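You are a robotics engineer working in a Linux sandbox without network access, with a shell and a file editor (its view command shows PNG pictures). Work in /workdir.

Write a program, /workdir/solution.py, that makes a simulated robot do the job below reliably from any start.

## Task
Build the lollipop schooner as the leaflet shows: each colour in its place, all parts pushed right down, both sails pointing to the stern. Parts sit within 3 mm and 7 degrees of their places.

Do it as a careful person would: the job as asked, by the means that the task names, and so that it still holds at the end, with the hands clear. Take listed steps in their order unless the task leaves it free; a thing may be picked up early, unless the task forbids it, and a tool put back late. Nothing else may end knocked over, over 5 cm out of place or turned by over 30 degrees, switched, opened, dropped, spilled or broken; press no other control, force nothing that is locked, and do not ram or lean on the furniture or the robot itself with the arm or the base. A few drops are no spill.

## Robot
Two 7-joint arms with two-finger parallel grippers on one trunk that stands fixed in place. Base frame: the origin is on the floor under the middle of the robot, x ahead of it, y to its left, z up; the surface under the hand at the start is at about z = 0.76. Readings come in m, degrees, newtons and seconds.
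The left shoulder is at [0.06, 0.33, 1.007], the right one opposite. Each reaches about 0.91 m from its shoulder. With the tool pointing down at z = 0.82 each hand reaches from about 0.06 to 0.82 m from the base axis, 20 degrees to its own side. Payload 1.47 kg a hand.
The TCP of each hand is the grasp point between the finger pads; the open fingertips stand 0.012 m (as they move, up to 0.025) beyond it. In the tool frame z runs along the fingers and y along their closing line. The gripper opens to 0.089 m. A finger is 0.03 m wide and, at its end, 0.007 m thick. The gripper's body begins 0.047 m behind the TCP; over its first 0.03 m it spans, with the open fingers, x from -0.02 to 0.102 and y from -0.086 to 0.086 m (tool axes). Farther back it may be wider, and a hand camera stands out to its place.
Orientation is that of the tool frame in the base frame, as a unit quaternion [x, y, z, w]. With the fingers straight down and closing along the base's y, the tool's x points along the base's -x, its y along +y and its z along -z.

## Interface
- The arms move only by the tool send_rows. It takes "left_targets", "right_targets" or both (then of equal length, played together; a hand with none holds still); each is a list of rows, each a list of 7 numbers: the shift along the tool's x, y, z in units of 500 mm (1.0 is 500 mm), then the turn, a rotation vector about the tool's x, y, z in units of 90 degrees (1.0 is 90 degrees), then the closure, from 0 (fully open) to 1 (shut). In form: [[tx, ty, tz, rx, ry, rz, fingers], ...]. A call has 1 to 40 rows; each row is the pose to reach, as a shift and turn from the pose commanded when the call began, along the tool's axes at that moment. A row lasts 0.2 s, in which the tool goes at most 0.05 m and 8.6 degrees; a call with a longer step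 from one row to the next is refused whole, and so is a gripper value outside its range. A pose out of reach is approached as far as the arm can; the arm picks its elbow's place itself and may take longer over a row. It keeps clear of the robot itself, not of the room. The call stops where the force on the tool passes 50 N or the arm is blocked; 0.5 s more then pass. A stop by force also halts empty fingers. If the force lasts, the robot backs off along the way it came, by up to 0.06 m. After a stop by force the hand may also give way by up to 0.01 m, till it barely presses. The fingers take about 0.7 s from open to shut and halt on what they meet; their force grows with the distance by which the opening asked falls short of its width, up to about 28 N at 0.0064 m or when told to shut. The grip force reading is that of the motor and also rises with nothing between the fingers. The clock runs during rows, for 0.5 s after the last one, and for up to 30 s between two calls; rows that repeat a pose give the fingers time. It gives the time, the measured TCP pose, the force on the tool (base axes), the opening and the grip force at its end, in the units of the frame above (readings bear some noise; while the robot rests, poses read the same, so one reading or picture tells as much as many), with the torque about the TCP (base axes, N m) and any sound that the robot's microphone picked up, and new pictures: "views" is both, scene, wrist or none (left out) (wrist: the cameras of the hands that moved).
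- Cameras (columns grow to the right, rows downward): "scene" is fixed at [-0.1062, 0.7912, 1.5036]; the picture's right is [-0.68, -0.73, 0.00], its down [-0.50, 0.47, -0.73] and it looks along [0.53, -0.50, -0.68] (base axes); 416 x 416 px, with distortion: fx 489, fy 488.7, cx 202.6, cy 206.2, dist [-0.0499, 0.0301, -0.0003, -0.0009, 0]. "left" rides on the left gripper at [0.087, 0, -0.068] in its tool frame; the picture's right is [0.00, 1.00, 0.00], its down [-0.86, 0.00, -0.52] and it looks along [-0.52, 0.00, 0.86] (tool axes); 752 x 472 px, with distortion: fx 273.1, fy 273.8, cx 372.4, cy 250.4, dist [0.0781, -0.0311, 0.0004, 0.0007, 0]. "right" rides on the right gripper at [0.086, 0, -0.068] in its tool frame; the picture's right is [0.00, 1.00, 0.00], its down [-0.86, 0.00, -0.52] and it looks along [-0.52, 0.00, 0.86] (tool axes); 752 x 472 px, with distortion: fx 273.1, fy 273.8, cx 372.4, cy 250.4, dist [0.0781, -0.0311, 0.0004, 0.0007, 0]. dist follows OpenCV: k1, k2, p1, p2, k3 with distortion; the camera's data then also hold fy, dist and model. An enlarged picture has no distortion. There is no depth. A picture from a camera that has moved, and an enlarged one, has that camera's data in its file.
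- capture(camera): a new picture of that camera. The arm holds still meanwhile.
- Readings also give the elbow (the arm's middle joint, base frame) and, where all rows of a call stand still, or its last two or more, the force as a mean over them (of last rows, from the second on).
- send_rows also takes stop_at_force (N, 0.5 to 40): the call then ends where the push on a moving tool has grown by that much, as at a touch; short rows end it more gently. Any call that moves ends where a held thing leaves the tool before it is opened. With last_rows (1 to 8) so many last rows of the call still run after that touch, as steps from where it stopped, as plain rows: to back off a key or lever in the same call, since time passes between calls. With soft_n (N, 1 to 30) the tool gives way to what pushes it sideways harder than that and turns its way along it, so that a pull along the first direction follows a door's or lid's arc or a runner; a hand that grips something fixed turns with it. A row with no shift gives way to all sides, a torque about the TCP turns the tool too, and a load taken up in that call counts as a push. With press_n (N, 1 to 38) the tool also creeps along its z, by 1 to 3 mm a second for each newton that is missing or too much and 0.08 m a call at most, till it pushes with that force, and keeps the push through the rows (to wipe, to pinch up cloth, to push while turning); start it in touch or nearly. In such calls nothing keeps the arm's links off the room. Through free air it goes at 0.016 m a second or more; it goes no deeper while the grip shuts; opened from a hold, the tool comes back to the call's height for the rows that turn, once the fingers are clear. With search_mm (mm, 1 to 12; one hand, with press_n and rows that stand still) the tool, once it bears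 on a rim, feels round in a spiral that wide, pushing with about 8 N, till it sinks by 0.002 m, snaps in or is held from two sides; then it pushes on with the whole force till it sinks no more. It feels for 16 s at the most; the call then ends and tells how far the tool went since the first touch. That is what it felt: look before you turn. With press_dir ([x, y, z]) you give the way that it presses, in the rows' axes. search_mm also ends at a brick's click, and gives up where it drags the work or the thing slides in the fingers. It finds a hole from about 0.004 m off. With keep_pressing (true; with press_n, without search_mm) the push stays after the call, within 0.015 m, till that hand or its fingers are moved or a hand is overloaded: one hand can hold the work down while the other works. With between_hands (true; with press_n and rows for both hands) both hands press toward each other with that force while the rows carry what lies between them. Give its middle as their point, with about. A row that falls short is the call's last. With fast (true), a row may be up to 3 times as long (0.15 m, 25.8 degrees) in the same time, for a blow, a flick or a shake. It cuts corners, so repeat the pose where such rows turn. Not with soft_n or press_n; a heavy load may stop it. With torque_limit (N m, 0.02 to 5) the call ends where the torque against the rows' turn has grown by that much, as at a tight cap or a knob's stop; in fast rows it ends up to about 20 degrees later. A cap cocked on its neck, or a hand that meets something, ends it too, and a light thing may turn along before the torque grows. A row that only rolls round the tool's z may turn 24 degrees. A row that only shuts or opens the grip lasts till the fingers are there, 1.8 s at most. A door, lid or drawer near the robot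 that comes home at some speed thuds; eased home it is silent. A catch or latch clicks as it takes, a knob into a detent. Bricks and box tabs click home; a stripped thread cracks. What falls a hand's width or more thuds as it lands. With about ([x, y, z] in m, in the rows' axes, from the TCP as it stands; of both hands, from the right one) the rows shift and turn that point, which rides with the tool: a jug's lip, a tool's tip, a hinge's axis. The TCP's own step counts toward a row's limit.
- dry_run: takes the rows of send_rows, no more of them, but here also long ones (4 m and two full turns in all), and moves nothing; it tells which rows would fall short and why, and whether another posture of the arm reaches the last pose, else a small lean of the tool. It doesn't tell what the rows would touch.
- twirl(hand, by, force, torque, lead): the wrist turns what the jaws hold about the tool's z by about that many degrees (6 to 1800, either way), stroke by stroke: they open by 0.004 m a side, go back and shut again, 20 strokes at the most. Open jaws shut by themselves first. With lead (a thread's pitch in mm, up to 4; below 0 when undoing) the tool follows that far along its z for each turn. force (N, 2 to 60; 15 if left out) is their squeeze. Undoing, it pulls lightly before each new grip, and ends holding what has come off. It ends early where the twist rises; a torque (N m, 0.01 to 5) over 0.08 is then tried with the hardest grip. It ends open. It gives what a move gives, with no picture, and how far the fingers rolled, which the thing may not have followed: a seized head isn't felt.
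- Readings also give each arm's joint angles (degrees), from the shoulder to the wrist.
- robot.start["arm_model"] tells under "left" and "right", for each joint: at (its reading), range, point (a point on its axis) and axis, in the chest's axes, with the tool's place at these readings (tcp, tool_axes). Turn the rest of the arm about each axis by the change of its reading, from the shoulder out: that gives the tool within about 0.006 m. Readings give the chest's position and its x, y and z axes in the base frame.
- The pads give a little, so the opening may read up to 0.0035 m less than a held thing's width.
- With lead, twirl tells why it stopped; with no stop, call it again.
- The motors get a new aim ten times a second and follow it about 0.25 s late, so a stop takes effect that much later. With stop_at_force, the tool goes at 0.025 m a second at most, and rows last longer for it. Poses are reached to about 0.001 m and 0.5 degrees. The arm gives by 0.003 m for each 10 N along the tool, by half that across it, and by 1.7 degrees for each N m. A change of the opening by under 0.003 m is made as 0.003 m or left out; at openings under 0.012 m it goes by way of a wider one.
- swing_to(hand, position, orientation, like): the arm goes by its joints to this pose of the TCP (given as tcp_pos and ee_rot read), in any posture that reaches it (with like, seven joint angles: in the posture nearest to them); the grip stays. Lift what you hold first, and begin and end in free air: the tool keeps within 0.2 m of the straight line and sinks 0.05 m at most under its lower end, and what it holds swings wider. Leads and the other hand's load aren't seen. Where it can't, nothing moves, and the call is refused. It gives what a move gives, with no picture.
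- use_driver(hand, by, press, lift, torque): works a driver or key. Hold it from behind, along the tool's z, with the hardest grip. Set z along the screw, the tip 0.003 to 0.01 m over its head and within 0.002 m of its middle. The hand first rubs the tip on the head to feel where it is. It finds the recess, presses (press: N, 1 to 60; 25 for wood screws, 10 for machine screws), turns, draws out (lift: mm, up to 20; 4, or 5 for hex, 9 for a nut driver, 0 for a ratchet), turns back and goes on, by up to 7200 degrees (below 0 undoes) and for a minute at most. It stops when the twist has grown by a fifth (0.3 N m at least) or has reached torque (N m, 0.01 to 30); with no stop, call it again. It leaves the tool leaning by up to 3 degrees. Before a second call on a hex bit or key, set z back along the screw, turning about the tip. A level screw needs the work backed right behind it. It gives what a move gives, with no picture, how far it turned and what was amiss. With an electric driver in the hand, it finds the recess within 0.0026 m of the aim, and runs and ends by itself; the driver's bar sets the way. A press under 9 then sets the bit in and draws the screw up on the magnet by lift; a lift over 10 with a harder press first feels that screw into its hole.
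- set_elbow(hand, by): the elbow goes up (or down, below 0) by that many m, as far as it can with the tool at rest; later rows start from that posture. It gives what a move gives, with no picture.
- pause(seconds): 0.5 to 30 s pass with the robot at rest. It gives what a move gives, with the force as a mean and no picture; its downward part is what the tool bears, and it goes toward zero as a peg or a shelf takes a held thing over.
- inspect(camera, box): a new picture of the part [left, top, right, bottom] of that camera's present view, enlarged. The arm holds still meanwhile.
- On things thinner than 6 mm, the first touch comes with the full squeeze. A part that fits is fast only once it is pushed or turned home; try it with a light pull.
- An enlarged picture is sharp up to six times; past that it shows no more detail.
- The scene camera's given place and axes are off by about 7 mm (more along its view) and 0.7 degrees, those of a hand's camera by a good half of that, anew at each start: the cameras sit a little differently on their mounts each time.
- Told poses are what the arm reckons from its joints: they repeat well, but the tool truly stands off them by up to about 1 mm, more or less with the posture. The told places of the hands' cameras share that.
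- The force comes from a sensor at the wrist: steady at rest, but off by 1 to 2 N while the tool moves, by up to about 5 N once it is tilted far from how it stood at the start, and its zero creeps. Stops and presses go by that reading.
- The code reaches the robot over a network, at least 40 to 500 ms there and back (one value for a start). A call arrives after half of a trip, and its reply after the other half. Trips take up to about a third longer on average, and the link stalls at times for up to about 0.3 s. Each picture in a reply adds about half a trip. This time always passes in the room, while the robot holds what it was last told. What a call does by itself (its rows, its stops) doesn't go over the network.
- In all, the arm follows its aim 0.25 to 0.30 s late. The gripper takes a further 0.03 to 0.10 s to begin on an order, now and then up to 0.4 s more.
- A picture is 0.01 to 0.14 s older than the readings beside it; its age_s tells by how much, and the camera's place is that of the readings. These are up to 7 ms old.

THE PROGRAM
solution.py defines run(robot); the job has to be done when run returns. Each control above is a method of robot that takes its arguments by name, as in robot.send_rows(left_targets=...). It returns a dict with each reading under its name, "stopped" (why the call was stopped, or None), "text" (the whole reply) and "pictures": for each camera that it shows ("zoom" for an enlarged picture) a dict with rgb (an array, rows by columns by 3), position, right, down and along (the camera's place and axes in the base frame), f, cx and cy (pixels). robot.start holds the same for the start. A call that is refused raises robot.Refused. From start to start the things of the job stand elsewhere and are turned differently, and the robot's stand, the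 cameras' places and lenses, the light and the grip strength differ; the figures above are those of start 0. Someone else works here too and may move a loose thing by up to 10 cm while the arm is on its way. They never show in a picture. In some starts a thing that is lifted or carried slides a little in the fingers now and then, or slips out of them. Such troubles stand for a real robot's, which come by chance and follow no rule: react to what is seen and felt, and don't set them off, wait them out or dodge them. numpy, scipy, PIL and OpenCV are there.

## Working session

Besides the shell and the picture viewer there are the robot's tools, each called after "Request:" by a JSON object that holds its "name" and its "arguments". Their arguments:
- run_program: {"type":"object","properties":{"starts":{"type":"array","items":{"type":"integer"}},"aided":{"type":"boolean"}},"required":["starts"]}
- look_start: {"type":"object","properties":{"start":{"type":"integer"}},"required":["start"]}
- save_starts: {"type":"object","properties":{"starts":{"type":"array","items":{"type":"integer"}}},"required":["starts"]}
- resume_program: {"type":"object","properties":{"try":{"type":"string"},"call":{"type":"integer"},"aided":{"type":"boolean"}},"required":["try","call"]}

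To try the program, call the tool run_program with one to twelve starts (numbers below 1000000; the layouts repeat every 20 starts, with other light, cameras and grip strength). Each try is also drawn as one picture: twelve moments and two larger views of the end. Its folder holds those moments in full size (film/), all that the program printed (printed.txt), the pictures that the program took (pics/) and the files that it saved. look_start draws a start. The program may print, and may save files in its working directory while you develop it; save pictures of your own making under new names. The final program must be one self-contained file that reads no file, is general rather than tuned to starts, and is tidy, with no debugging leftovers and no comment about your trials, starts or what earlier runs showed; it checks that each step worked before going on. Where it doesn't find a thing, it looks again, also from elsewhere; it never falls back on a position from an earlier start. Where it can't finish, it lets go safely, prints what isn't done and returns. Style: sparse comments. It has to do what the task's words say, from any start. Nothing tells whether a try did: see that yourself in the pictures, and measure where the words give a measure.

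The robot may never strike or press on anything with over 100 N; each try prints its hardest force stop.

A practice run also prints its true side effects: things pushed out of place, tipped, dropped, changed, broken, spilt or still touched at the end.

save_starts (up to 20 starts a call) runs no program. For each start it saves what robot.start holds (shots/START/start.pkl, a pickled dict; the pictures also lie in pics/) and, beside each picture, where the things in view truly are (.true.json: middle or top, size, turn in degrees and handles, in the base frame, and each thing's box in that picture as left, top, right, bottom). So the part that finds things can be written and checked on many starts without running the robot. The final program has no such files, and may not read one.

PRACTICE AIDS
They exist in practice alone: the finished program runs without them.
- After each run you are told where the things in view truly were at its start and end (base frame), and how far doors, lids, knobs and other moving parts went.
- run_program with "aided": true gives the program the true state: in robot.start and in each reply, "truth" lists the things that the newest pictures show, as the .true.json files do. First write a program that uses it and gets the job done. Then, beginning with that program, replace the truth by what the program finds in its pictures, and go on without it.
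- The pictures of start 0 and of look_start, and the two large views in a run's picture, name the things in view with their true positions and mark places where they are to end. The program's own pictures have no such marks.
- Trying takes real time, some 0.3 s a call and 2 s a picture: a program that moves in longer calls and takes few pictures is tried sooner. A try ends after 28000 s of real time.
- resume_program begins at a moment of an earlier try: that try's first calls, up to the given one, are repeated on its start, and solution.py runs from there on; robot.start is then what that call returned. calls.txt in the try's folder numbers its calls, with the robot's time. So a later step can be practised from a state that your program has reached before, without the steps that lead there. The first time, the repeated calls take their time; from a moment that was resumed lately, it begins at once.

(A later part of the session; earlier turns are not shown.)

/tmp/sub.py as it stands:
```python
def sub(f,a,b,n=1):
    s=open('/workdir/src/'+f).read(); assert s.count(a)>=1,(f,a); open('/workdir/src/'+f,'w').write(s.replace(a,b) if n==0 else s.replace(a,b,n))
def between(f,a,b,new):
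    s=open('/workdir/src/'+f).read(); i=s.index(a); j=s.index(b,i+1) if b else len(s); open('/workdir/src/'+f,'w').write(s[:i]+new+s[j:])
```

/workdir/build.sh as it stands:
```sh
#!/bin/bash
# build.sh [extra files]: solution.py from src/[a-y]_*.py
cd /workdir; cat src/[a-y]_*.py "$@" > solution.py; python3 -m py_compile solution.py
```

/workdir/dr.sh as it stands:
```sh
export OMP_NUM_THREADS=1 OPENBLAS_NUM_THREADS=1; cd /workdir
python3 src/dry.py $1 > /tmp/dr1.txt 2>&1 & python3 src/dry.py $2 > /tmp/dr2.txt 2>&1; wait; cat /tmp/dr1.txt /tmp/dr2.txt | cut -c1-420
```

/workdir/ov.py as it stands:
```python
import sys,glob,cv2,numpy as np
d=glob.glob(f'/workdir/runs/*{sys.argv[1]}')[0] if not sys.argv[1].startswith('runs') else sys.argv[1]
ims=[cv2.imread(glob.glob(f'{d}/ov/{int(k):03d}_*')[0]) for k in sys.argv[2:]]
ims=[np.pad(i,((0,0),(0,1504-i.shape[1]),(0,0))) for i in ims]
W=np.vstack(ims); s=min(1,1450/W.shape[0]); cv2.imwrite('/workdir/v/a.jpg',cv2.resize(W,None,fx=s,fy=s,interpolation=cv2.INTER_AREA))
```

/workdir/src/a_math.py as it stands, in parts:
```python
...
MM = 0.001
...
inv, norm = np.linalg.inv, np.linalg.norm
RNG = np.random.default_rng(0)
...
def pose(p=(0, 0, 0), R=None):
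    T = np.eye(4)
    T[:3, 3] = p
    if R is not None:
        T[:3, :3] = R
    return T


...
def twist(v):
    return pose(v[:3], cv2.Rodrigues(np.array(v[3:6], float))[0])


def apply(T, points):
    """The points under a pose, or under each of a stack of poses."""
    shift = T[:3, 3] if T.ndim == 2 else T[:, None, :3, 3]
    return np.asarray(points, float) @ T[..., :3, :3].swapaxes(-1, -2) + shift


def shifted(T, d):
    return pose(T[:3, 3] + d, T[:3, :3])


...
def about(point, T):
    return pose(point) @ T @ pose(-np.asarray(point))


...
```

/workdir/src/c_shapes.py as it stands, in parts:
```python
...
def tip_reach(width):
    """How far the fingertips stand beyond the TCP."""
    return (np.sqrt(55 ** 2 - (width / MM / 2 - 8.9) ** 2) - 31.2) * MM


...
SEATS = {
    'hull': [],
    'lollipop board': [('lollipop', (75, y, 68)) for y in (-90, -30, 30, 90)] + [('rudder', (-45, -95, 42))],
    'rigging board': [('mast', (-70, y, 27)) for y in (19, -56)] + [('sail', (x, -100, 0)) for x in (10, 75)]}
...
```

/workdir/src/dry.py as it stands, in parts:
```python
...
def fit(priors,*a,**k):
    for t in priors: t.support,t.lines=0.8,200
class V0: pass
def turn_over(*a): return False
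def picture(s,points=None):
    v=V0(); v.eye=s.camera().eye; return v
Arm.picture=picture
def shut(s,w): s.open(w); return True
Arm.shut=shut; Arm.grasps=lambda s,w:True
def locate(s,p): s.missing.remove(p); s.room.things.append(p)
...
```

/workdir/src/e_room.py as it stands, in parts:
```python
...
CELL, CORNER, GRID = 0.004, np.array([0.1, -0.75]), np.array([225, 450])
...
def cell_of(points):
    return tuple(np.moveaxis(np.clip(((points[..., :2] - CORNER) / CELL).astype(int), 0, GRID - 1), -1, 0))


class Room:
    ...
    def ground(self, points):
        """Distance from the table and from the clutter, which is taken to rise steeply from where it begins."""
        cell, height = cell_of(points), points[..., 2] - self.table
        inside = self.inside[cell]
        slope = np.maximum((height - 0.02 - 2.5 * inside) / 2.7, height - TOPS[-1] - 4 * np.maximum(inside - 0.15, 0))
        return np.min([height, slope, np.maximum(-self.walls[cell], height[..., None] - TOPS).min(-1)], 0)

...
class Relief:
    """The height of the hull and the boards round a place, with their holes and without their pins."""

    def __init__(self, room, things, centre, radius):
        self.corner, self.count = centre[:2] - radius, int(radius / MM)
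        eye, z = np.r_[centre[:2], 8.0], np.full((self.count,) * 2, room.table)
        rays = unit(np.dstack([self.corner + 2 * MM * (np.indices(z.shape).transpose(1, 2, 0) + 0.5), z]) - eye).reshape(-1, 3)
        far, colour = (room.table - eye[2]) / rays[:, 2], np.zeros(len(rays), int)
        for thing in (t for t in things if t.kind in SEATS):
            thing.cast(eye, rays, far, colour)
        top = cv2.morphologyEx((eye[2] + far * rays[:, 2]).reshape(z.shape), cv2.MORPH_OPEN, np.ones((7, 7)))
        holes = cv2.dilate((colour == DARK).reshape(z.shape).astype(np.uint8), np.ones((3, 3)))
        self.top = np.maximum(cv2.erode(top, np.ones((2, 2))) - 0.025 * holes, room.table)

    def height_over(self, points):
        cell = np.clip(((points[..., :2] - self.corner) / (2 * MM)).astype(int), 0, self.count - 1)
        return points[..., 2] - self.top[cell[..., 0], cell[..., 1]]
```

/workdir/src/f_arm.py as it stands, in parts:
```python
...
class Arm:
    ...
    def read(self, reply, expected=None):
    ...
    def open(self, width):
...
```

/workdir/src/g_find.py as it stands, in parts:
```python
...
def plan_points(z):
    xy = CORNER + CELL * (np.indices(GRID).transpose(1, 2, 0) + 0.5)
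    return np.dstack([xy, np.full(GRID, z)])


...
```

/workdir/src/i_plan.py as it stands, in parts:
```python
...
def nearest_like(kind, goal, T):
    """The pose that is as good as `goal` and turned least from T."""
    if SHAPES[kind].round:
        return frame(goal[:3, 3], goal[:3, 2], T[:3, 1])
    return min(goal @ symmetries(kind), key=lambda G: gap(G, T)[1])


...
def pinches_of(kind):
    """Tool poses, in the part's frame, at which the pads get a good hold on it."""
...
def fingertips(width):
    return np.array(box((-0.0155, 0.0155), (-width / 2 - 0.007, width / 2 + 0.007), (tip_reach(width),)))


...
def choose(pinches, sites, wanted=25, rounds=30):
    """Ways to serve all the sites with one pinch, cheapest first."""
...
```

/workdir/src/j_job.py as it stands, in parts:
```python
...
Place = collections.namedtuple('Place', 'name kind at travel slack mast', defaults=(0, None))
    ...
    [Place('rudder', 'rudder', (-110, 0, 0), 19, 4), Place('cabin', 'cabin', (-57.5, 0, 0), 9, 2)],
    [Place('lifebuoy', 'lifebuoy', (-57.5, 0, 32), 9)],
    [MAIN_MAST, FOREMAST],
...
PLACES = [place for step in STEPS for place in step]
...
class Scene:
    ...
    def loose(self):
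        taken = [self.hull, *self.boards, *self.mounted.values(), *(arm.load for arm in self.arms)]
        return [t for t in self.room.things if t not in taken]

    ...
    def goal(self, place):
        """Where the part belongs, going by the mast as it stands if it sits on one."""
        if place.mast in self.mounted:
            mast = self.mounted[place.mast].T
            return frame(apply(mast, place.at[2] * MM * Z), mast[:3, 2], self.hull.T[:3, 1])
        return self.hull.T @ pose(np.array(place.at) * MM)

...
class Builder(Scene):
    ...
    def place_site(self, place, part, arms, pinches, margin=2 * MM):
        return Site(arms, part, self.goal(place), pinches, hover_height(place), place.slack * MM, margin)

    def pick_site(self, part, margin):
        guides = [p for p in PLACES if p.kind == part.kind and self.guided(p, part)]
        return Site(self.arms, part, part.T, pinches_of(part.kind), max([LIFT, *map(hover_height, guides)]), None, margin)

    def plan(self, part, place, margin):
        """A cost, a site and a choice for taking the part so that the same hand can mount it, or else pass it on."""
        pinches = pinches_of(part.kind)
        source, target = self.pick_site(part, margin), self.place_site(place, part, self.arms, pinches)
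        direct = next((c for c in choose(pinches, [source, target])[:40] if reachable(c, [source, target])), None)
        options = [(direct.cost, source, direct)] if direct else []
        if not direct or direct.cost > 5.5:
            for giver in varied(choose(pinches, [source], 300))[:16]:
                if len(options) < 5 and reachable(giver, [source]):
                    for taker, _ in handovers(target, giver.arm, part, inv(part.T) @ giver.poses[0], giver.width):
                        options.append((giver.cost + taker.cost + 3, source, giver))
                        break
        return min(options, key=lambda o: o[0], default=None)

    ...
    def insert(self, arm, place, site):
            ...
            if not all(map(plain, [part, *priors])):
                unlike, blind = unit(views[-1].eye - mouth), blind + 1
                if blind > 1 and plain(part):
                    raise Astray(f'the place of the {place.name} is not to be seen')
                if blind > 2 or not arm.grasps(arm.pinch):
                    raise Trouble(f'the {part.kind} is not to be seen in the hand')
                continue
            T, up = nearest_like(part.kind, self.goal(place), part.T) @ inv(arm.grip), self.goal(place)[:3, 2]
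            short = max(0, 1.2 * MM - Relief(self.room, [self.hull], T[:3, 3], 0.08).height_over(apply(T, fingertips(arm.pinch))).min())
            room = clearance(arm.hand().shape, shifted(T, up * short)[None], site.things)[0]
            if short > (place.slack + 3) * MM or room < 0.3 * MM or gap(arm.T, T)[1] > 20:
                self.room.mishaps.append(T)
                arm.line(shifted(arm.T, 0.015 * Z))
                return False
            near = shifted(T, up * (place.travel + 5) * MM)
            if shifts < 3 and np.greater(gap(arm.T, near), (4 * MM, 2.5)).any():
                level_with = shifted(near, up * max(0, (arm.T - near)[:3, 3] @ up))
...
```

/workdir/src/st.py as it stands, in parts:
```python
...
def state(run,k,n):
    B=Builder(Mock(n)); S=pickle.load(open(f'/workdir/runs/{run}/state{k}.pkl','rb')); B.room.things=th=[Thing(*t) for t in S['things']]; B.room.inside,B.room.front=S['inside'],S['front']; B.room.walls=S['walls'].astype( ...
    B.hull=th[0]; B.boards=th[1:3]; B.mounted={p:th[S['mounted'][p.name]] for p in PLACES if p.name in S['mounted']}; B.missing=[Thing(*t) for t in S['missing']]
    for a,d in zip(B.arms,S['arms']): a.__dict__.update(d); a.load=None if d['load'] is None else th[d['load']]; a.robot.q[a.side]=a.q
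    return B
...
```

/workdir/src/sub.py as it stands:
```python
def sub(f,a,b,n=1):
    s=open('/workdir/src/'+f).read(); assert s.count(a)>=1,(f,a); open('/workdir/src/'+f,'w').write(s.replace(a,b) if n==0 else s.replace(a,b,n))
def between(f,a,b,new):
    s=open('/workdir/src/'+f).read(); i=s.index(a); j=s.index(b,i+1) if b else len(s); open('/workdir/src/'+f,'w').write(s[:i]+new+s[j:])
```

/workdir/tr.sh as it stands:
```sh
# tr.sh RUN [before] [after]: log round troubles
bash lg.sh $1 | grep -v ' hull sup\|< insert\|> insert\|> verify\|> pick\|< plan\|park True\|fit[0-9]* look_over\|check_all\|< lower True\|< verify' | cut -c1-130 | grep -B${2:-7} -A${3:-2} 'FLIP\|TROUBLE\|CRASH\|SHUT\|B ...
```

Request:
{"name": "run_program", "arguments": {"starts": [33,38,20,22,24,21], "aided": true}}

```text
start 33: the program ran to its end; ended at 676 s after 388 calls; force stops 0; side effects: none; picture: runs/038_start33/film.png
truly, at the start (base frame, m): boat hull middle [0.483, 0.244, 0.789], turned -101.0 degrees; mast middle [0.439, 0.576, 0.867], turned -90.0 degrees; red sail middle [0.585, 0.489, 0.817], turned -90.0 degrees; yellow pennant middle [0.56, 0.699, 0.77], turned 172.0 degrees; mast middle [0.44, 0.501, 0.867], turned -90.0 degrees; white sail middle [0.52, 0.499, 0.817], turned -90.0 degrees; blue pennant middle [0.386, 0.577, 0.779], turned 23.0 degrees; red lollipop middle [0.62, 0.048, 0.782], turned 26.0 degrees; teal lollipop middle [0.543, -0.04, 0.778], turned -10.0 degrees; teal lollipop middle [0.516, -0.121, 0.778], turned 178.0 degrees; red lollipop middle [0.562, -0.098, 0.794], turned -63.0 degrees; white cabin middle [0.415, -0.17, 0.786], turned -80.0 degrees; small lifebuoy middle [0.549, -0.188, 0.775], turned 171.0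 degrees; red rudder middle [0.469, -0.233, 0.766], turned 145.0 degrees; lollipop board middle [0.512, -0.065, 0.785], turned -90.0 degrees; rigging board middle [0.509, 0.556, 0.782], turned -90.0 degrees
truly, at the end (base frame, m): boat hull middle [0.483, 0.244, 0.789], turned -101.0 degrees; mast middle [0.468, 0.169, 0.881], turned -136.0 degrees; red sail middle [0.475, 0.2, 0.904], turned -101.0 degrees; yellow pennant middle [0.472, 0.186, 0.97], turned -101.0 degrees; mast middle [0.488, 0.27, 0.881], turned -118.0 degrees; white sail middle [0.496, 0.312, 0.904], turned -101.0 degrees; blue pennant middle [0.491, 0.288, 0.97], turned -100.0 degrees; red lollipop middle [0.443, 0.207, 0.825], turned 77.0 degrees; teal lollipop middle [0.451, 0.253, 0.825], turned 121.0 degrees; teal lollipop middle [0.506, 0.193, 0.825], turned -155.0 degrees; red lollipop middle [0.516, 0.24, 0.825], turned 98.0 degrees; white cabin middle [0.499, 0.325, 0.827], turned -101.0 degrees; small lifebuoy middle [0.5, 0.325, 0.842], turned -101.0 degrees; red rudder middle [0.512, 0.391, 0.799], turned -101.0 degrees; side plate middle [0.48, -0.49, 0.77], turned -90.0 degrees; rigging board middle [0.51, 0.556, 0.782], turned -90.0 degrees
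The schooner is built.
calls 388 time 676 real 711 cpu 103

start 38: the program ran to its end; ended at 1328 s after 361 calls; force stops 0; side effects: none; picture: runs/038_start38/film.png
truly, at the start (base frame, m): boat hull middle [0.438, 0.108, 0.789], turned -91.0 degrees; mast middle [0.342, 0.435, 0.867], turned -90.0 degrees; red sail middle [0.487, 0.347, 0.817], turned -90.0 degrees; yellow pennant middle [0.288, 0.328, 0.779], turned -46.0 degrees; mast middle [0.342, 0.36, 0.867], turned -90.0 degrees; white sail middle [0.422, 0.357, 0.817], turned -90.0 degrees; blue pennant middle [0.366, 0.524, 0.779], turned 27.0 degrees; red lollipop middle [0.447, -0.106, 0.778], turned 179.0 degrees; teal lollipop middle [0.533, -0.171, 0.774], turned -5.0 degrees; teal lollipop middle [0.497, -0.342, 0.79], turned 104.0 degrees; red lollipop middle [0.517, -0.254, 0.792], turned 76.0 degrees; white cabin middle [0.281, -0.07, 0.783], turned 73.0 degrees; small lifebuoy middle [0.439, -0.26, 0.775], turned 82.0 degrees; red rudder middle [0.275, -0.22, 0.77], turned -165.0 degrees; lollipop board middle [0.412, -0.215, 0.785], turned -90.0 degrees; schooner leaflet middle [0.67, 0.08, 0.893], turned -90.0 degrees
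truly, at the end (base frame, m): boat hull middle [0.439, 0.108, 0.789], turned -91.0 degrees; mast middle [0.342, 0.435, 0.867], turned -90.0 degrees; red sail middle [0.487, 0.347, 0.817], turned -90.0 degrees; yellow pennant middle [0.288, 0.328, 0.779], turned -46.0 degrees; mast middle [0.342, 0.36, 0.867], turned -90.0 degrees; white sail middle [0.422, 0.357, 0.817], turned -90.0 degrees; blue pennant middle [0.366, 0.524, 0.779], turned 27.0 degrees; red lollipop middle [0.365, -0.144, 0.778], turned -4.0 degrees; teal lollipop middle [0.533, -0.171, 0.774], turned -4.0 degrees; teal lollipop middle [0.497, -0.342, 0.79], turned 105.0 degrees; red lollipop middle [0.517, -0.254, 0.791], turned 78.0 degrees; white cabin middle [0.44, 0.191, 0.827], turned 89.0 degrees; small lifebuoy middle [0.32, -0.266, 0.775], turned -16.0 degrees; red rudder middle [0.441, 0.258, 0.799], turned -92.0 degrees; lollipop board middle [0.412, -0.215, 0.785], turned -90.0 degrees; striped menu card middle [0.627, -0.354, 0.799], turned -121.0 degrees
Trouble: no hold on the lifebuoy.
CAP
calls 361 time 1328 real 2727 cpu 1756

start 20: the program ran to its end; ended at 1021 s after 534 calls; force stops 0; side effects: none; picture: runs/038_start20/film.png
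truly, at the start (base frame, m): boat hull middle [0.454, 0.245, 0.789], turned 10.0 degrees; mast middle [0.381, 0.524, 0.867], turned -88.0 degrees; red sail middle [0.529, 0.442, 0.817], turned -88.0 degrees; yellow pennant middle [0.411, 0.579, 0.779], turned -171.0 degrees; mast middle [0.383, 0.449, 0.867], turned -88.0 degrees; white sail middle [0.463, 0.449, 0.817], turned -88.0 degrees; blue pennant middle [0.332, 0.611, 0.779], turned -73.0 degrees; red lollipop middle [0.502, 0.009, 0.782], turned -16.0 degrees; teal lollipop middle [0.484, -0.072, 0.778], turned -14.0 degrees; teal lollipop middle [0.494, -0.095, 0.778], turned 170.0 degrees; red lollipop middle [0.528, -0.125, 0.811], turned -89.0 degrees; white cabin middle [0.425, 0.023, 0.786], turned 24.0 degrees; small lifebuoy middle [0.456, -0.139, 0.775], turned 69.0 degrees; red rudder middle [0.401, -0.076, 0.775], turned -105.0 degrees; rigging board middle [0.452, 0.507, 0.782], turned -88.0 degrees; lollipop board middle [0.453, -0.096, 0.785], turned -89.0 degrees
truly, at the end (base frame, m): boat hull middle [0.454, 0.245, 0.789], turned 10.0 degrees; mast middle [0.528, 0.258, 0.881], turned -133.0 degrees; red sail middle [0.496, 0.252, 0.904], turned 11.0 degrees; yellow pennant middle [0.51, 0.255, 0.97], turned 10.0 degrees; mast middle [0.427, 0.24, 0.881], turned -114.0 degrees; white sail middle [0.385, 0.232, 0.903], turned 10.0 degrees; blue pennant middle [0.409, 0.236, 0.969], turned 10.0 degrees; red lollipop middle [0.505, 0.22, 0.825], turned -138.0 degrees; teal lollipop middle [0.493, 0.285, 0.825], turned -11.0 degrees; teal lollipop middle [0.457, 0.211, 0.825], turned -74.0 degrees; red lollipop middle [0.446, 0.278, 0.825], turned 175.0 degrees; white cabin middle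 [0.373, 0.23, 0.827], turned -170.0 degrees; small lifebuoy middle [0.373, 0.23, 0.842], turned -169.0 degrees; red rudder middle [0.307, 0.219, 0.799], turned 10.0 degrees; rigging board middle [0.452, 0.507, 0.782], turned -88.0 degrees; side plate middle [0.43, -0.54, 0.77], turned -90.0 degrees
Trouble: the teal lollipop is not where it was.
Trouble: the fore pennant does not sit right.
The schooner is built.
calls 534 time 1021 real 1066 cpu 183

start 22: the program ran to its end; ended at 908 s after 519 calls; force stops 0; side effects: none; picture: runs/038_start22/film.png
truly, at the start (base frame, m): boat hull middle [0.497, 0.251, 0.789], turned -102.0 degrees; mast middle [0.418, 0.584, 0.867], turned -89.0 degrees; red sail middle [0.565, 0.5, 0.817], turned -89.0 degrees; yellow pennant middle [0.442, 0.453, 0.779], turned 44.0 degrees; mast middle [0.42, 0.509, 0.867], turned -89.0 degrees; white sail middle [0.5, 0.508, 0.817], turned -89.0 degrees; blue pennant middle [0.449, 0.585, 0.779], turned 101.0 degrees; red lollipop middle [0.618, 0.041, 0.782], turned -174.0 degrees; teal lollipop middle [0.548, -0.026, 0.782], turned 7.0 degrees; teal lollipop middle [0.558, -0.181, 0.782], turned -143.0 degrees; red lollipop middle [0.621, -0.117, 0.79], turned 167.0 degrees; white cabin middle [0.379, 0.036, 0.783], turned 94.0 degrees; small lifebuoy middle [0.421, -0.083, 0.775], turned 166.0 degrees; red rudder middle [0.509, 0.058, 0.774], turned 4.0 degrees; rigging board middle [0.489, 0.565, 0.782], turned -89.0 degrees; lollipop board middle [0.512, -0.065, 0.785], turned -90.0 degrees
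truly, at the end (base frame, m): boat hull middle [0.594, 0.239, 0.789], turned -107.0 degrees; mast middle [0.602, 0.265, 0.881], turned -129.0 degrees; red sail middle [0.581, 0.196, 0.905], turned -107.0 degrees; yellow pennant middle [0.576, 0.181, 0.97], turned -107.0 degrees; mast middle [0.571, 0.165, 0.881], turned -135.0 degrees; white sail middle [0.614, 0.305, 0.904], turned -107.0 degrees; blue pennant middle [0.607, 0.282, 0.97], turned -108.0 degrees; red lollipop middle [0.549, 0.205, 0.825], turned 112.0 degrees; teal lollipop middle [0.564, 0.251, 0.825], turned 43.0 degrees; teal lollipop middle [0.612, 0.186, 0.825], turned -174.0 degrees; red lollipop middle [0.626, 0.232, 0.825], turned 103.0 degrees; white cabin middle [0.618, 0.319, 0.827], turned 73.0 degrees; small lifebuoy middle [0.618, 0.318, 0.842], turned 73.0 degrees; red rudder middle [0.638, 0.382, 0.799], turned -107.0 degrees; rigging board middle [0.49, 0.564, 0.782], turned -89.0 degrees; side plate middle [0.48, -0.49, 0.77], turned -90.0 degrees
The schooner is built.
calls 519 time 908 real 954 cpu 148

start 24: the program ran to its end; ended at 976 s after 470 calls; force stops 0; side effects: none; picture: runs/038_start24/film.png
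truly, at the start (base frame, m): boat hull middle [0.476, 0.263, 0.789], turned -92.0 degrees; mast middle [0.392, 0.585, 0.867], turned -90.0 degrees; red sail middle [0.537, 0.497, 0.817], turned -90.0 degrees; yellow pennant middle [0.456, 0.607, 0.779], turned -81.0 degrees; mast middle [0.392, 0.51, 0.867], turned -90.0 degrees; white sail middle [0.472, 0.507, 0.817], turned -90.0 degrees; blue pennant middle [0.423, 0.672, 0.779], turned -147.0 degrees; red lollipop middle [0.499, 0.039, 0.782], turned -25.0 degrees; teal lollipop middle [0.568, -0.033, 0.79], turned 12.0 degrees; teal lollipop middle [0.57, -0.199, 0.773], turned -48.0 degrees; red lollipop middle [0.488, -0.127, 0.782], turned 164.0 degrees; white cabin middle [0.367, 0.057, 0.786], turned -128.0 degrees; small lifebuoy middle [0.368, -0.171, 0.775], turned -27.0 degrees; red rudder middle [0.475, -0.175, 0.775], turned -89.0 degrees; rigging board middle [0.462, 0.565, 0.782], turned -90.0 degrees; lollipop board middle [0.462, -0.065, 0.785], turned -90.0 degrees
truly, at the end (base frame, m): boat hull middle [0.476, 0.263, 0.789], turned -92.0 degrees; mast middle [0.477, 0.29, 0.881], turned -130.0 degrees; red sail middle [0.474, 0.219, 0.904], turned -92.0 degrees; yellow pennant middle [0.474, 0.204, 0.97], turned -92.0 degrees; mast middle [0.473, 0.187, 0.881], turned -144.0 degrees; white sail middle [0.479, 0.332, 0.904], turned -92.0 degrees; blue pennant middle [0.478, 0.309, 0.969], turned -93.0 degrees; red lollipop middle [0.51, 0.266, 0.825], turned 105.0 degrees; teal lollipop middle [0.508, 0.217, 0.825], turned -18.0 degrees; teal lollipop middle [0.443, 0.268, 0.825], turned 138.0 degrees; red lollipop middle [0.442, 0.219, 0.825], turned 94.0 degrees; white cabin middle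 [0.479, 0.346, 0.827], turned 88.0 degrees; small lifebuoy middle [0.479, 0.345, 0.842], turned -1.0 degrees; red rudder middle [0.481, 0.413, 0.799], turned -92.0 degrees; side plate middle [0.43, -0.49, 0.77], turned -90.0 degrees; rigging board middle [0.462, 0.565, 0.782], turned -90.0 degrees
Trouble: the red lollipop is not where it was.
Trouble: the red lollipop is not where it was.
The schooner is built.
calls 470 time 976 real 898 cpu 132

start 21: the program ran to its end; ended at 1293 s after 313 calls; force stops 0; side effects: none; picture: runs/038_start21/film.png
truly, at the start (base frame, m): boat hull middle [0.416, 0.192, 0.789], turned 62.0 degrees; mast middle [0.379, 0.527, 0.867], turned -93.0 degrees; red sail middle [0.519, 0.432, 0.817], turned -93.0 degrees; yellow pennant middle [0.417, 0.597, 0.779], turned -124.0 degrees; mast middle [0.375, 0.452, 0.867], turned -93.0 degrees; white sail middle [0.455, 0.445, 0.817], turned -93.0 degrees; blue pennant middle [0.418, 0.656, 0.77], turned -2.0 degrees; red lollipop middle [0.576, -0.015, 0.782], turned 177.0 degrees; teal lollipop middle [0.507, -0.091, 0.782], turned -170.0 degrees; teal lollipop middle [0.57, -0.218, 0.778], turned 15.0 degrees; red lollipop middle [0.498, -0.137, 0.778], turned -9.0 degrees; white cabin middle [0.365, -0.151, 0.786], turned -90.0 degrees; small lifebuoy middle [0.463, -0.244, 0.775], turned -144.0 degrees; red rudder middle [0.468, -0.015, 0.775], turned 53.0 degrees; lollipop board middle [0.462, -0.115, 0.785], turned -90.0 degrees; striped menu card middle [0.677, -0.254, 0.799], turned -121.0 degrees
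truly, at the end (base frame, m): boat hull middle [0.417, 0.192, 0.789], turned 62.0 degrees; mast middle [0.379, 0.527, 0.867], turned -93.0 degrees; red sail middle [0.519, 0.432, 0.817], turned -93.0 degrees; yellow pennant middle [0.417, 0.597, 0.779], turned -124.0 degrees; mast middle [0.375, 0.452, 0.867], turned -93.0 degrees; white sail middle [0.455, 0.445, 0.817], turned -93.0 degrees; blue pennant middle [0.418, 0.656, 0.77], turned -2.0 degrees; red lollipop middle [0.576, -0.015, 0.782], turned 177.0 degrees; teal lollipop middle [0.507, -0.091, 0.782], turned -170.0 degrees; teal lollipop middle [0.57, -0.218, 0.778], turned 15.0 degrees; red lollipop middle [0.498, -0.137, 0.778], turned -9.0 degrees; white cabin middle [0.377, 0.119, 0.827], turned -119.0 degrees; small lifebuoy middle [0.4, -0.07, 0.775], turned 167.0 degrees; red rudder middle [0.346, 0.06, 0.799], turned 61.0 degrees; lollipop board middle [0.462, -0.115, 0.785], turned -90.0 degrees; striped menu card middle [0.677, -0.254, 0.799], turned -121.0 degrees
CAP
calls 313 time 1293 real 2738 cpu 1800
```

```bash
cd /workdir && grep -n "lifebuoy\|free\|cpu [0-9][0-9]" runs/038_start21/log.txt | grep -v "survey\|search" | cut -c1-150 | head -40; echo; grep -n "lifebuoy\|free\|cpu [0-9][0-9]" runs/038_start38/log.txt | grep -v "survey\|search" | cut -c1-150 | head -40
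```

```text
90: 100   212 > plan  lifebuoy lifebuoy 0.002
91: 100   212 < plan None  cpu 21
92: 100   212 > plan  lifebuoy lifebuoy 0.0011
93: 100   212 < plan None  cpu 21
94: 100   212 > free  lifebuoy
95: 100   212   > pick  lifebuoy  left cost 2.3 w40 tilts [1] at[  0.   -0.  -18.7]
98: 105   253     fit15 look_again lifebuoy sup 0.80/260 moved[-0.2 -0.3 -0.1] 1.2deg err[1.3 0.2 0.6] tilt 0/0
99: 105   253     > close_on  left lifebuoy  0.04
105: 108   263     > plan  lifebuoy lifebuoy 0.002
106: 108   263     < plan None  cpu 19
107: 108   263     > plan  lifebuoy lifebuoy 0.002
108: 108   263     < plan None  cpu 20
109: 108   263     > plan  lifebuoy lifebuoy 0.002
110: 108   263     < plan None  cpu 19
111: 108   263     > plan  lifebuoy lifebuoy 0.002
112: 108   263     < plan None  cpu 20
113: 108   263     > plan  lifebuoy lifebuoy 0.002
114: 108   263     < plan None  cpu 21
115: 108   263     > plan  lifebuoy lifebuoy 0.002
116: 108   263     < plan None  cpu 21
119: 113   304   < set_down None  cpu 121
120: 113   304 < free None  cpu 122
121: 113   304 > locate  lifebuoy
127: 122   322 > plan  lifebuoy lifebuoy 0.002
128: 122   322 < plan None  cpu 22
129: 122   322 > plan  lifebuoy lifebuoy 0.0011
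130: 122   322 < plan None  cpu 27
131: 122   322 > free  lifebuoy
132: 122   322   > pick  lifebuoy  right cost 2.0 w40 tilts [0] at[ 0.   0.  18.7]
135: 127   360     fit20 look_again lifebuoy sup 0.83/260 moved[-0.9 -1.9 -0.6] 0.2deg err[-0.5 -1.2  0.1] tilt 0/0
136: 127   360     > close_on  right lifebuoy  0.04
142: 130   370     > plan  lifebuoy lifebuoy 0.002
143: 130   370     < plan None  cpu 23
144: 130   370     > plan  lifebuoy lifebuoy 0.002
145: 130   370     < plan None  cpu 21
146: 130   370     > plan  lifebuoy lifebuoy 0.002
147: 130   370     < plan None  cpu 20
148: 130   370     > plan  lifebuoy lifebuoy 0.002
149: 130   370     < plan None  cpu 19
150: 130   370     > plan  lifebuoy lifebuoy 0.002

55:  68   144   < insert True  cpu 11
61:  72   146 < mount None  cpu 14
91: 104   200 > plan  lifebuoy lifebuoy 0.002
92: 104   200 < plan None  cpu 21
93: 104   200 > plan  lifebuoy lifebuoy 0.0011
94: 104   200 < plan None  cpu 20
95: 104   200 > free  lifebuoy
96: 104   200   > pick  lifebuoy  right cost 2.5 w40 tilts [4] at[ 0.   0.  18.7]
99: 108   236     fit14 look_again lifebuoy sup 0.71/260 moved[-0.3 -3.   0.8] 3.3deg err[-0.3 -0.6  1.1] tilt 1/0
100: 108   236     > close_on  right lifebuoy  0.04
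103: 113   245     TROUBLE no hold on the lifebuoy
104: 113   245 > locate  lifebuoy
111: 122   256 > plan  lifebuoy lifebuoy 0.002
112: 122   256 < plan None  cpu 20
113: 122   256 > plan  lifebuoy lifebuoy 0.0011
114: 122   256 < plan None  cpu 22
115: 122   256 > free  lifebuoy
116: 122   256   > pick  lifebuoy  left cost 2.1 w40 tilts [1] at[  0.   -0.  -18.7]
119: 128   293     fit20 look_again lifebuoy sup 0.76/260 moved[ 0.7  0.4 -0.4] 0.8deg err[ 1.1 -1.   1.6] tilt 0/0
120: 128   293     > close_on  left lifebuoy  0.04
126: 131   301     > plan  lifebuoy lifebuoy 0.002
127: 131   301     < plan None  cpu 20
128: 131   301     > plan  lifebuoy lifebuoy 0.002
129: 131   301     < plan None  cpu 20
130: 131   301     > plan  lifebuoy lifebuoy 0.002
131: 131   301     < plan None  cpu 19
132: 131   301     > plan  lifebuoy lifebuoy 0.002
133: 131   301     < plan None  cpu 20
134: 131   301     > plan  lifebuoy lifebuoy 0.002
135: 131   301     < plan None  cpu 20
136: 131   301     > plan  lifebuoy lifebuoy 0.002
137: 131   301     < plan None  cpu 21
140: 135   339   < set_down None  cpu 122
141: 135   339 < free None  cpu 123
142: 135   339 > locate  lifebuoy
147: 144   352 > plan  lifebuoy lifebuoy 0.002
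148: 144   352 < plan None  cpu 21
149: 144   352 > plan  lifebuoy lifebuoy 0.0011
150: 144   352 < plan None  cpu 22
151: 144   352 > free  lifebuoy
```

```bash
cd /workdir && export OMP_NUM_THREADS=1 OPENBLAS_NUM_THREADS=1 && ./build.sh; ls runs/038_start21/*.pkl runs/038_start38/*.pkl; cat > /tmp/t34.py <<'E'
exec(open('/workdir/src/st.py').read())
B=state(sys.argv[1],int(sys.argv[2]),int(sys.argv[3])); room=B.room
place=[p for p in PLACES if p not in B.mounted][0]; part=[t for t in B.loose()+B.missing if t.kind==place.kind][0]; print(place.name,room.front,len(room.mishaps))
target=B.place_site(place,part,B.arms,pinches_of(part.kind))
print('rough',np.isfinite(target.rough).sum(),'strain',np.isfinite(target.strain).sum(1))
print('target alone',[(round(c.cost,1),round(c.width*1e3)) for c in choose(target.pinches,[target])[:8]],np.isfinite(target.extra).sum(),(~np.isnan(target.extra)).sum())
G=B.goal(place); print(G[:3,3]*1e3,room.ground(G[:3,3]+np.array([[0,0,z] for z in (0,0.05,0.1,0.2)])))
cab=B.mounted[PLACES[1]]; print((inv(B.hull.T)@cab.T).round(4)*1e3)
H=np.zeros(GRID)
for z in np.arange(0.005,0.4,0.01): H+=0.01*(room.ground(plan_points(0.76+z))<=0)
im=cv2.applyColorMap((H/0.4*255).astype('uint8'),cv2.COLORMAP_TURBO)
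for t in room.things: im[cell_of(apply(t.T,t.shape.cloud))]=255
cv2.imwrite('/workdir/v/a.jpg',cv2.resize(im[::-1,::-1],None,fx=2,fy=2,interpolation=0))
E
python3 /tmp/t34.py 038_start21 100 21;python3 /tmp/t34.py 038_start38 104 38
```

```text
runs/038_start21/state100.pkl
runs/038_start21/state313.pkl
runs/038_start21/state76.pkl
runs/038_start38/state104.pkl
runs/038_start38/state113.pkl
runs/038_start38/state361.pkl
runs/038_start38/state72.pkl
lifebuoy 0.29600000000000004 0
rough 48176 strain [356 276]
target alone [] 0 3795
[378.5 119.5 841.7] [0.1 0.1 0.2 0.3]
[[1000.     4.8    5.3  -58.2]
 [  -4.8  999.9   12.9   -0.3]
 [  -5.2  -13.   999.9    0.9]
 [   0.     0.     0.  1000. ]]
lifebuoy 0.25400000000000006 0
rough 48176 strain [345 219]
target alone [] 0 3796
[440.6 192.2 841.7] [0.1 0.1 0.2 0.2]
[[1000.    -4.3   -1.1  -56.9]
 [   4.3  999.9   12.4   -0.2]
 [   1.   -12.5  999.9    1.1]
 [   0.     0.     0.  1000. ]]
```

```bash
cd /workdir && export OMP_NUM_THREADS=1 OPENBLAS_NUM_THREADS=1 && python3 - <<'E'
exec(open('/workdir/src/sub.py').read())
sub('e_room.py','''"""The height of the hull and the boards round a place, with their holes and without their pins."""''','''"""The height of the hull, the cabin and the boards round a place, with their holes and without their pins."""''')
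sub('e_room.py',"if t.kind in SEATS):","if t.kind in (*SEATS, 'cabin')):")
sub('j_job.py',"Place('lifebuoy', 'lifebuoy', (-57.5, 0, 32), 9)","Place('lifebuoy', 'lifebuoy', (-57.5, 0, 32), 9, 3)")
sub('j_job.py',"Relief(self.room, [self.hull], T[:3, 3], 0.08)","Relief(self.room, site.things, T[:3, 3], 0.08)")
sub('j_job.py',"""        source, target = self.pick_site(part, margin), self.place_site(place, part, self.arms, pinches)
""","""        source, target = self.pick_site(part, margin), self.place_site(place, part, self.arms, pinches, max(margin, 1.5 * MM))
""")
sub('dry.py',"""    for t in priors: t.support,t.lines=0.8,200
""","""    for t in priors:
        t.support,t.lines=0.8,200
        who=sys._getframe(2).f_code.co_name
        if os.environ.get('NOISE') and t is next(iter(priors)) and who in('verify','see_load') and getattr(t,'noised',0)!=who:
            t.noised=who; k=t.kind.split()[-1]; lean=np.radians({'lollipop':2.2,'mast':1.2,'pennant':2}.get(k,0.7))
            foot=apply(t.T,-41*MM*Z*(k=='lollipop'))
            t.T=shifted(about(foot,twist(np.r_[0,0,0,RNG.normal(0,[lean,lean,0.012])]))@t.T,np.clip(RNG.normal(0,0.7,3),-1.4,1.4)*MM)
""")
sub('dry.py',"EV=[]\n","EV=[]; import os\n")
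E
./build.sh; python3 /tmp/t34.py 038_start21 100 21;python3 /tmp/t34.py 038_start38 104 38; (NOISE=1 bash dr.sh "20 21 22 23 24 25 26 27 28 29" "30 31 32 33 34 35 36 37 38 39" > /tmp/drall.txt &); bash tr.sh 038_start20 8 4; echo;  bash tr.sh 038_start24 5 6; grep -B5 -A3 "TROUBLE" runs/038_start38/log.txt | cut -c1-170
```

```text
lifebuoy 0.29600000000000004 0
rough 28348 strain [356 276]
target alone [(np.float64(2.7), 40), (np.float64(2.7), 40)] 1 3792
[378.5 119.5 841.7] [0.1 0.1 0.2 0.3]
[[1000.     4.8    5.3  -58.2]
 [  -4.8  999.9   12.9   -0.3]
 [  -5.2  -13.   999.9    0.9]
 [   0.     0.     0.  1000. ]]
lifebuoy 0.25400000000000006 0
rough 23028 strain [346 219]
target alone [(np.float64(2.6), 40), (np.float64(2.6), 40), (np.float64(2.6), 40), (np.float64(2.6), 40), (np.float64(2.6), 40), (np.float64(2.6), 40), (np.float64(2.7), 40), (np.float64(2.7), 40)] 16 3784
[440.6 192.2 841.7] [0.1 0.1 0.2 0.2]
[[1000.    -4.3   -1.1  -56.9]
 [   4.3  999.9   12.4   -0.2]
 [   1.   -12.5  999.9    1.1]
 [   0.     0.     0.  1000. ]]
 221 407 fit31 look_again teal lollipop sup 0.75/166 moved[-0.8 -0.7 -1. ] 0.9deg err[-0.5 0.2 -0.2] tilt 79/80
 223 412 < close_on True width 25.2
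 232 430 fit32 see_load teal lollipop sup 0.74/368 moved[ 0.1 0.2 -0.3] 2.5deg err[-0.9 -0.6 -0.7] tilt 2/2
 237 438 fit33 see_load teal lollipop sup 0.64/386 moved[-0. 0.1 0.3] 0.5deg err[-0.6 -0.6 -1. ] tilt 0/1
 238 441 STOP send_rows force row 10
 242 444 fit34 verify teal lollipop sup 0.65/343 moved[ 0.7 0.5 -0.1] 0.3deg err[ 0.2 -0. -0.6] tilt 0/0
 242 444 > mount teal lollipop aft starboard lollipop right cost 4.3 w26 tilts [29, 52] at[ 13.8 -12.8 10.7]
 246 454 fit35 look_again teal lollipop sup 0.43/217 moved[-1.4 -1.9 -0.7] 3.0deg err[-1.5 -0.9 0.2] tilt 78/80
 246 454 TROUBLE the teal lollipop is not where it was
 246 454 > locate teal lollipop
 246 454 > look_over [492.5 -95.9 785. ] 0.125 0
 258 475 > free red lollipop
 258 475 > push red lollipop
--
 294 562 fit47 look_again red lollipop sup 0.81/260 moved[0.5 0.2 0.1] 1.1deg err[-1.2 0.6 0.4] tilt 80/80
 296 567 < close_on True width 25.2
 310 588 fit48 see_load red lollipop sup 0.62/447 moved[-1.1 1.4 0.4] 1.0deg err[ 0.7 0. -0. ] tilt 0/1
 313 590 fit49 see_load red lollipop sup 0.62/474 moved[-0. -0.2 -0.1] 0.3deg err[-0. 0.2 -0.8] tilt 0/1
 314 595 STOP send_rows force row 10
 318 598 fit50 verify red lollipop sup 0.77/475 moved[1.2 0. 0. ] 2.4deg err[ 0.1 -0.9 -0.8] tilt 2/2
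 318 598 > free teal lollipop
 318 598 > push teal lollipop
 320 606 REFUSED swing_to it found no way there; nothing moved
 322 607 REFUSED swing_to it found no way there; nothing moved
 323 607 REFUSED swing_to it found no way there; nothing moved
 331 620 fit51 look_again teal lollipop sup 0.77/189 moved[ 0.6 -0.1 0.1] 1.0deg err[-0.8 0.5 0.6] tilt 80/80
 332 624 STOP send_rows force row 14
 334 628 < push True 
 334 628 > locate teal lollipop
--
 499 969 fit75 see_load yellow pennant sup 0.53/227 moved[-0.3 -0.1 0.8] 2.0deg err[-0.4 1.3 -0.2] tilt 2/0
 499 969 fit75 see_load mast sup 0.75/235 moved[-0.6 -0.2 0.2] 0.6deg err[-0.2 -0.8 0.8] tilt 1/1
 502 971 fit76 see_load yellow pennant sup 0.56/202 moved[ 0.5 -0.4 0.7] 1.6deg err[0. 1.5 0.2] tilt 0/2
 502 971 fit76 see_load mast sup 0.73/209 moved[-0.1 -0.2 -0.1] 0.3deg err[-0.3 -1. 0.7] tilt 1/1
 507 978 fit77 verify yellow pennant sup 0.71/366 moved[ 0. -2.1 -1.9] 7.8deg err[ 0.2 -1. -0.9] tilt 3/4
 507 978 fit77 verify mast sup 0.75/108 moved[-2.7 -0.6 -0. ] 1.7deg err[-3. -1.6 0.7] tilt 2/1
 510 983 fit78 verify yellow pennant sup 0.71/364 moved[ 5.3 -1. -1.6] 7.8deg err[ 0.2 -1.1 -1.2] tilt 4/4
 510 983 fit78 verify mast sup 0.73/119 moved[2.6 0.6 0.1] 1.4deg err[-0.4 -1.1 0.8] tilt 1/1
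 510 983 TROUBLE the fore pennant does not sit right
 510 983 > adjust yellow pennant fore pennant
 515 990 fit79 look_again yellow pennant sup 0.69/152 moved[-0.1 0. 0. ] 1.5deg err[ 0.1 -1. -1.1] tilt 4/4
 517 995 < close_on True width 13.9
 523 1002 fit80 verify yellow pennant sup 0.71/385 moved[ 0.5 -0.1 -1. ] 1.0deg err[-0.1 -0.6 -0.1] tilt 2/2

 176 361 fit24 see_load mast sup 0.79/287 moved[-0. 0. 0.1] 0.2deg err[-0.1 -0.7 0.3] tilt 0/0
 177 366 STOP send_rows force row 10
 181 369 fit25 verify mast sup 0.79/435 moved[-0. 1.4 -1.1] 0.3deg err[ 0.1 0.8 -0.8] tilt 0/0
 181 369 > mount red lollipop aft port lollipop left cost 2.2 w26 tilts [60, 30] at[16.1 -0. 9.9]
 188 390 fit26 look_again red lollipop sup 0.01/260 moved[-0.1 0.1 0. ] 0.6deg err[67. 57.9 3.7] tilt 90/80
 188 390 TROUBLE the red lollipop is not where it was
 188 390 > locate red lollipop
 188 390 > look_over [499. 38.9 785. ] 0.125 0
 197 406 > mount red lollipop aft port lollipop left cost 2.3 w26 tilts [36, 45] at[20.3 -0. 7.5]
 200 417 fit31 look_again red lollipop sup 0.72/156 moved[0.2 0.2 0.6] 1.3deg err[ 0.8 -0. 0.3] tilt 79/80
 202 422 < close_on True width 25.5
 212 445 fit32 see_load red lollipop sup 0.53/347 moved[1.1 0.5 0.4] 1.8deg err[ 0.7 -0.2 0.1] tilt 2/1
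--
 263 545 fit40 see_load teal lollipop sup 0.74/344 moved[ 0.7 -1.2 -0.6] 3.4deg err[ 2. -1.8 -0. ] tilt 1/2
 267 551 fit41 see_load teal lollipop sup 0.73/324 moved[ 0.1 -0.2 0.2] 0.6deg err[ 3.1 -2.5 0.1] tilt 1/1
 273 562 fit42 verify teal lollipop sup 0.79/407 moved[-1. -0. 0.] 0.2deg err[ 1.3 -2.2 0.5] tilt 0/0
 273 562 > mount red lollipop fore starboard lollipop left cost 4.1 w26 tilts [27, 63] at[-21.5 -0.9 1.8]
 283 584 fit43 look_again red lollipop sup 0.57/260 moved[-3.9 2.8 -0.5] 8.2deg err[ -6.6 -8.2 -11.7] tilt 96/117
 283 584 TROUBLE the red lollipop is not where it was
 283 584 > locate red lollipop
 283 584 > look_over [ 483.4 -126.2 785. ] 0.125 0
 295 608 > free red lollipop
 295 608 > push red lollipop
 300 624 fit46 look_again red lollipop sup 0.75/198 moved[-2.4 -0.4 -0.7] 0.8deg err[-1.2 -2. 2.2] tilt 118/117
 303 634 < push True 
 105   232     < park True  cpu 0
 108   236     fit14 look_again lifebuoy sup 0.71/260 moved[-0.3 -3.   0.8] 3.3deg err[-0.3 -0.6  1.1] tilt 1/0
 108   236     > close_on  right lifebuoy  0.04
 111   242       SHUT 0.0 23.1
 113   245     < close_on False width 49.9 cpu 0
 113   245     TROUBLE no hold on the lifebuoy
 113   245 > locate  lifebuoy
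 113   245   > look_over  [ 438.7 -260.6  785. ] 0.125 0
 122   256     fit15 look_over lollipop board sup 0.71/1040 moved[-0.2 -2.1  1.1] 0.2deg err[ 0.1 -0.2  1.9] tilt 0/0
```

```bash
cd /workdir && export OMP_NUM_THREADS=1 OPENBLAS_NUM_THREADS=1 && pkill -f dry.py; python3 - <<'E'
exec(open('/workdir/src/sub.py').read())
sub('i_plan.py',"(-width / 2 - 0.007, width / 2 + 0.007), (tip_reach","width / 2 * np.array([-1, -1, 1, 1]) + [-0.007, 0, 0, 0.007], (tip_reach")
E
./build.sh; cat > /tmp/t35.py <<'E'
exec(open('/tmp/t34.py').read().split("target=B.place_site")[0])
for snap in (0,1):
    if snap: cab=B.mounted[PLACES[1]]; cab.T=nearest_like('cabin',B.goal(PLACES[1]),cab.T)
    t0=time.time(); target=B.place_site(place,part,B.arms,pinches_of(part.kind)); cs=choose(target.pinches,[target])
    print(len(cs),[(round(float(c.cost),1),round(((c.poses[0]@pose(tip_reach(0.04)*Z))[2,3]-0.836)*1e3,1)) for c in cs[:8]],np.isfinite(target.extra).sum(),(~np.isnan(target.extra)).sum(),round(time.time()-t0))
    t0=time.time(); p=B.plan(part,place,2*MM); print(p and p[0],time.time()-t0)
E
python3 /tmp/t35.py 038_start21 100 21;python3 /tmp/t35.py 038_start38 104 38
```

```text
lifebuoy 0.29600000000000004 0
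37 [(2.3, np.float64(2.4)), (2.5, np.float64(2.6)), (2.5, np.float64(2.5)), (2.5, np.float64(2.5)), (2.5, np.float64(2.6)), (2.5, np.float64(2.6)), (2.6, np.float64(2.6)), (2.6, np.float64(2.6))] 37 479 2
3.06867293599029 1.316556453704834
40 [(1.9, np.float64(1.5)), (2.1, np.float64(1.5)), (2.1, np.float64(1.5)), (2.1, np.float64(1.5)), (2.1, np.float64(1.5)), (2.2, np.float64(1.5)), (2.2, np.float64(1.5)), (2.2, np.float64(1.5))] 40 138 1
2.976701253433594 1.269270420074463
lifebuoy 0.25400000000000006 0
25 [(2.3, np.float64(2.4)), (2.4, np.float64(2.4)), (2.5, np.float64(2.4)), (2.5, np.float64(6.4)), (2.5, np.float64(6.4)), (2.5, np.float64(6.4)), (2.6, np.float64(2.7)), (2.6, np.float64(6.3))] 25 136 2
3.382399929842896 1.5732133388519287
80 [(1.9, np.float64(1.5)), (1.9, np.float64(1.5)), (1.9, np.float64(1.5)), (2.0, np.float64(1.5)), (2.1, np.float64(1.5)), (2.1, np.float64(1.5)), (2.1, np.float64(1.5)), (2.1, np.float64(1.5))] 80 138 1
3.170504447018767 1.6386590003967285
```

```bash
cd /workdir && export OMP_NUM_THREADS=1 OPENBLAS_NUM_THREADS=1; (NOISE=1 bash dr.sh "20 21 22 23 24 25 26 27 28 29" "30 31 32 33 34 35 36 37 38 39" > /tmp/drall.txt &); sed -n 96,122p runs/038_start38/log.txt | cut -c1-190; python3 ov.py 038_start38 14 20
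```

```text
 104   200   > pick  lifebuoy  right cost 2.5 w40 tilts [4] at[ 0.   0.  18.7]
 104   200     > park left 
 105   232     < park True  cpu 0
 108   236     fit14 look_again lifebuoy sup 0.71/260 moved[-0.3 -3.   0.8] 3.3deg err[-0.3 -0.6  1.1] tilt 1/0
 108   236     > close_on  right lifebuoy  0.04
 111   242       SHUT 0.0 23.1
 113   245     < close_on False width 49.9 cpu 0
 113   245     TROUBLE no hold on the lifebuoy
 113   245 > locate  lifebuoy
 113   245   > look_over  [ 438.7 -260.6  785. ] 0.125 0
 122   256     fit15 look_over lollipop board sup 0.71/1040 moved[-0.2 -2.1  1.1] 0.2deg err[ 0.1 -0.2  1.9] tilt 0/0
 122   256     fit16 look_over teal lollipop sup 0.78/412 moved[-1.1 -1.6  1.2] 1.1deg err[-1.3  1.1  1.4] tilt 40/41
 122   256     fit17 look_over red lollipop sup 0.62/408 moved[-0.6 -0.5  1.9] 4.1deg err[-0.   1.7  0.9] tilt 43/46
 122   256     fit18 look_over teal lollipop sup 0.79/341 moved[-1.4 -3.5  2.4] 0.5deg err[-0.3 -1.1  2.8] tilt 71/71
 122   256     fit19 search lifebuoy sup 0.71/362 moved[ 0.2 -0.2 -0.6] 0.6deg err[ 0.4 -1.4  2. ] tilt 1/0
 122   256 > plan  lifebuoy lifebuoy 0.002
 122   256 < plan None  cpu 20
 122   256 > plan  lifebuoy lifebuoy 0.0011
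 122   256 < plan None  cpu 22
 122   256 > free  lifebuoy
 122   256   > pick  lifebuoy  left cost 2.1 w40 tilts [1] at[  0.   -0.  -18.7]
 122   256     > park right 
 123   287     < park True  cpu 0
 128   293     fit20 look_again lifebuoy sup 0.76/260 moved[ 0.7  0.4 -0.4] 0.8deg err[ 1.1 -1.   1.6] tilt 0/0
 128   293     > close_on  left lifebuoy  0.04
 130   298     < close_on True width 40.1 cpu 0
 131   301   < pick left  cpu 0
```

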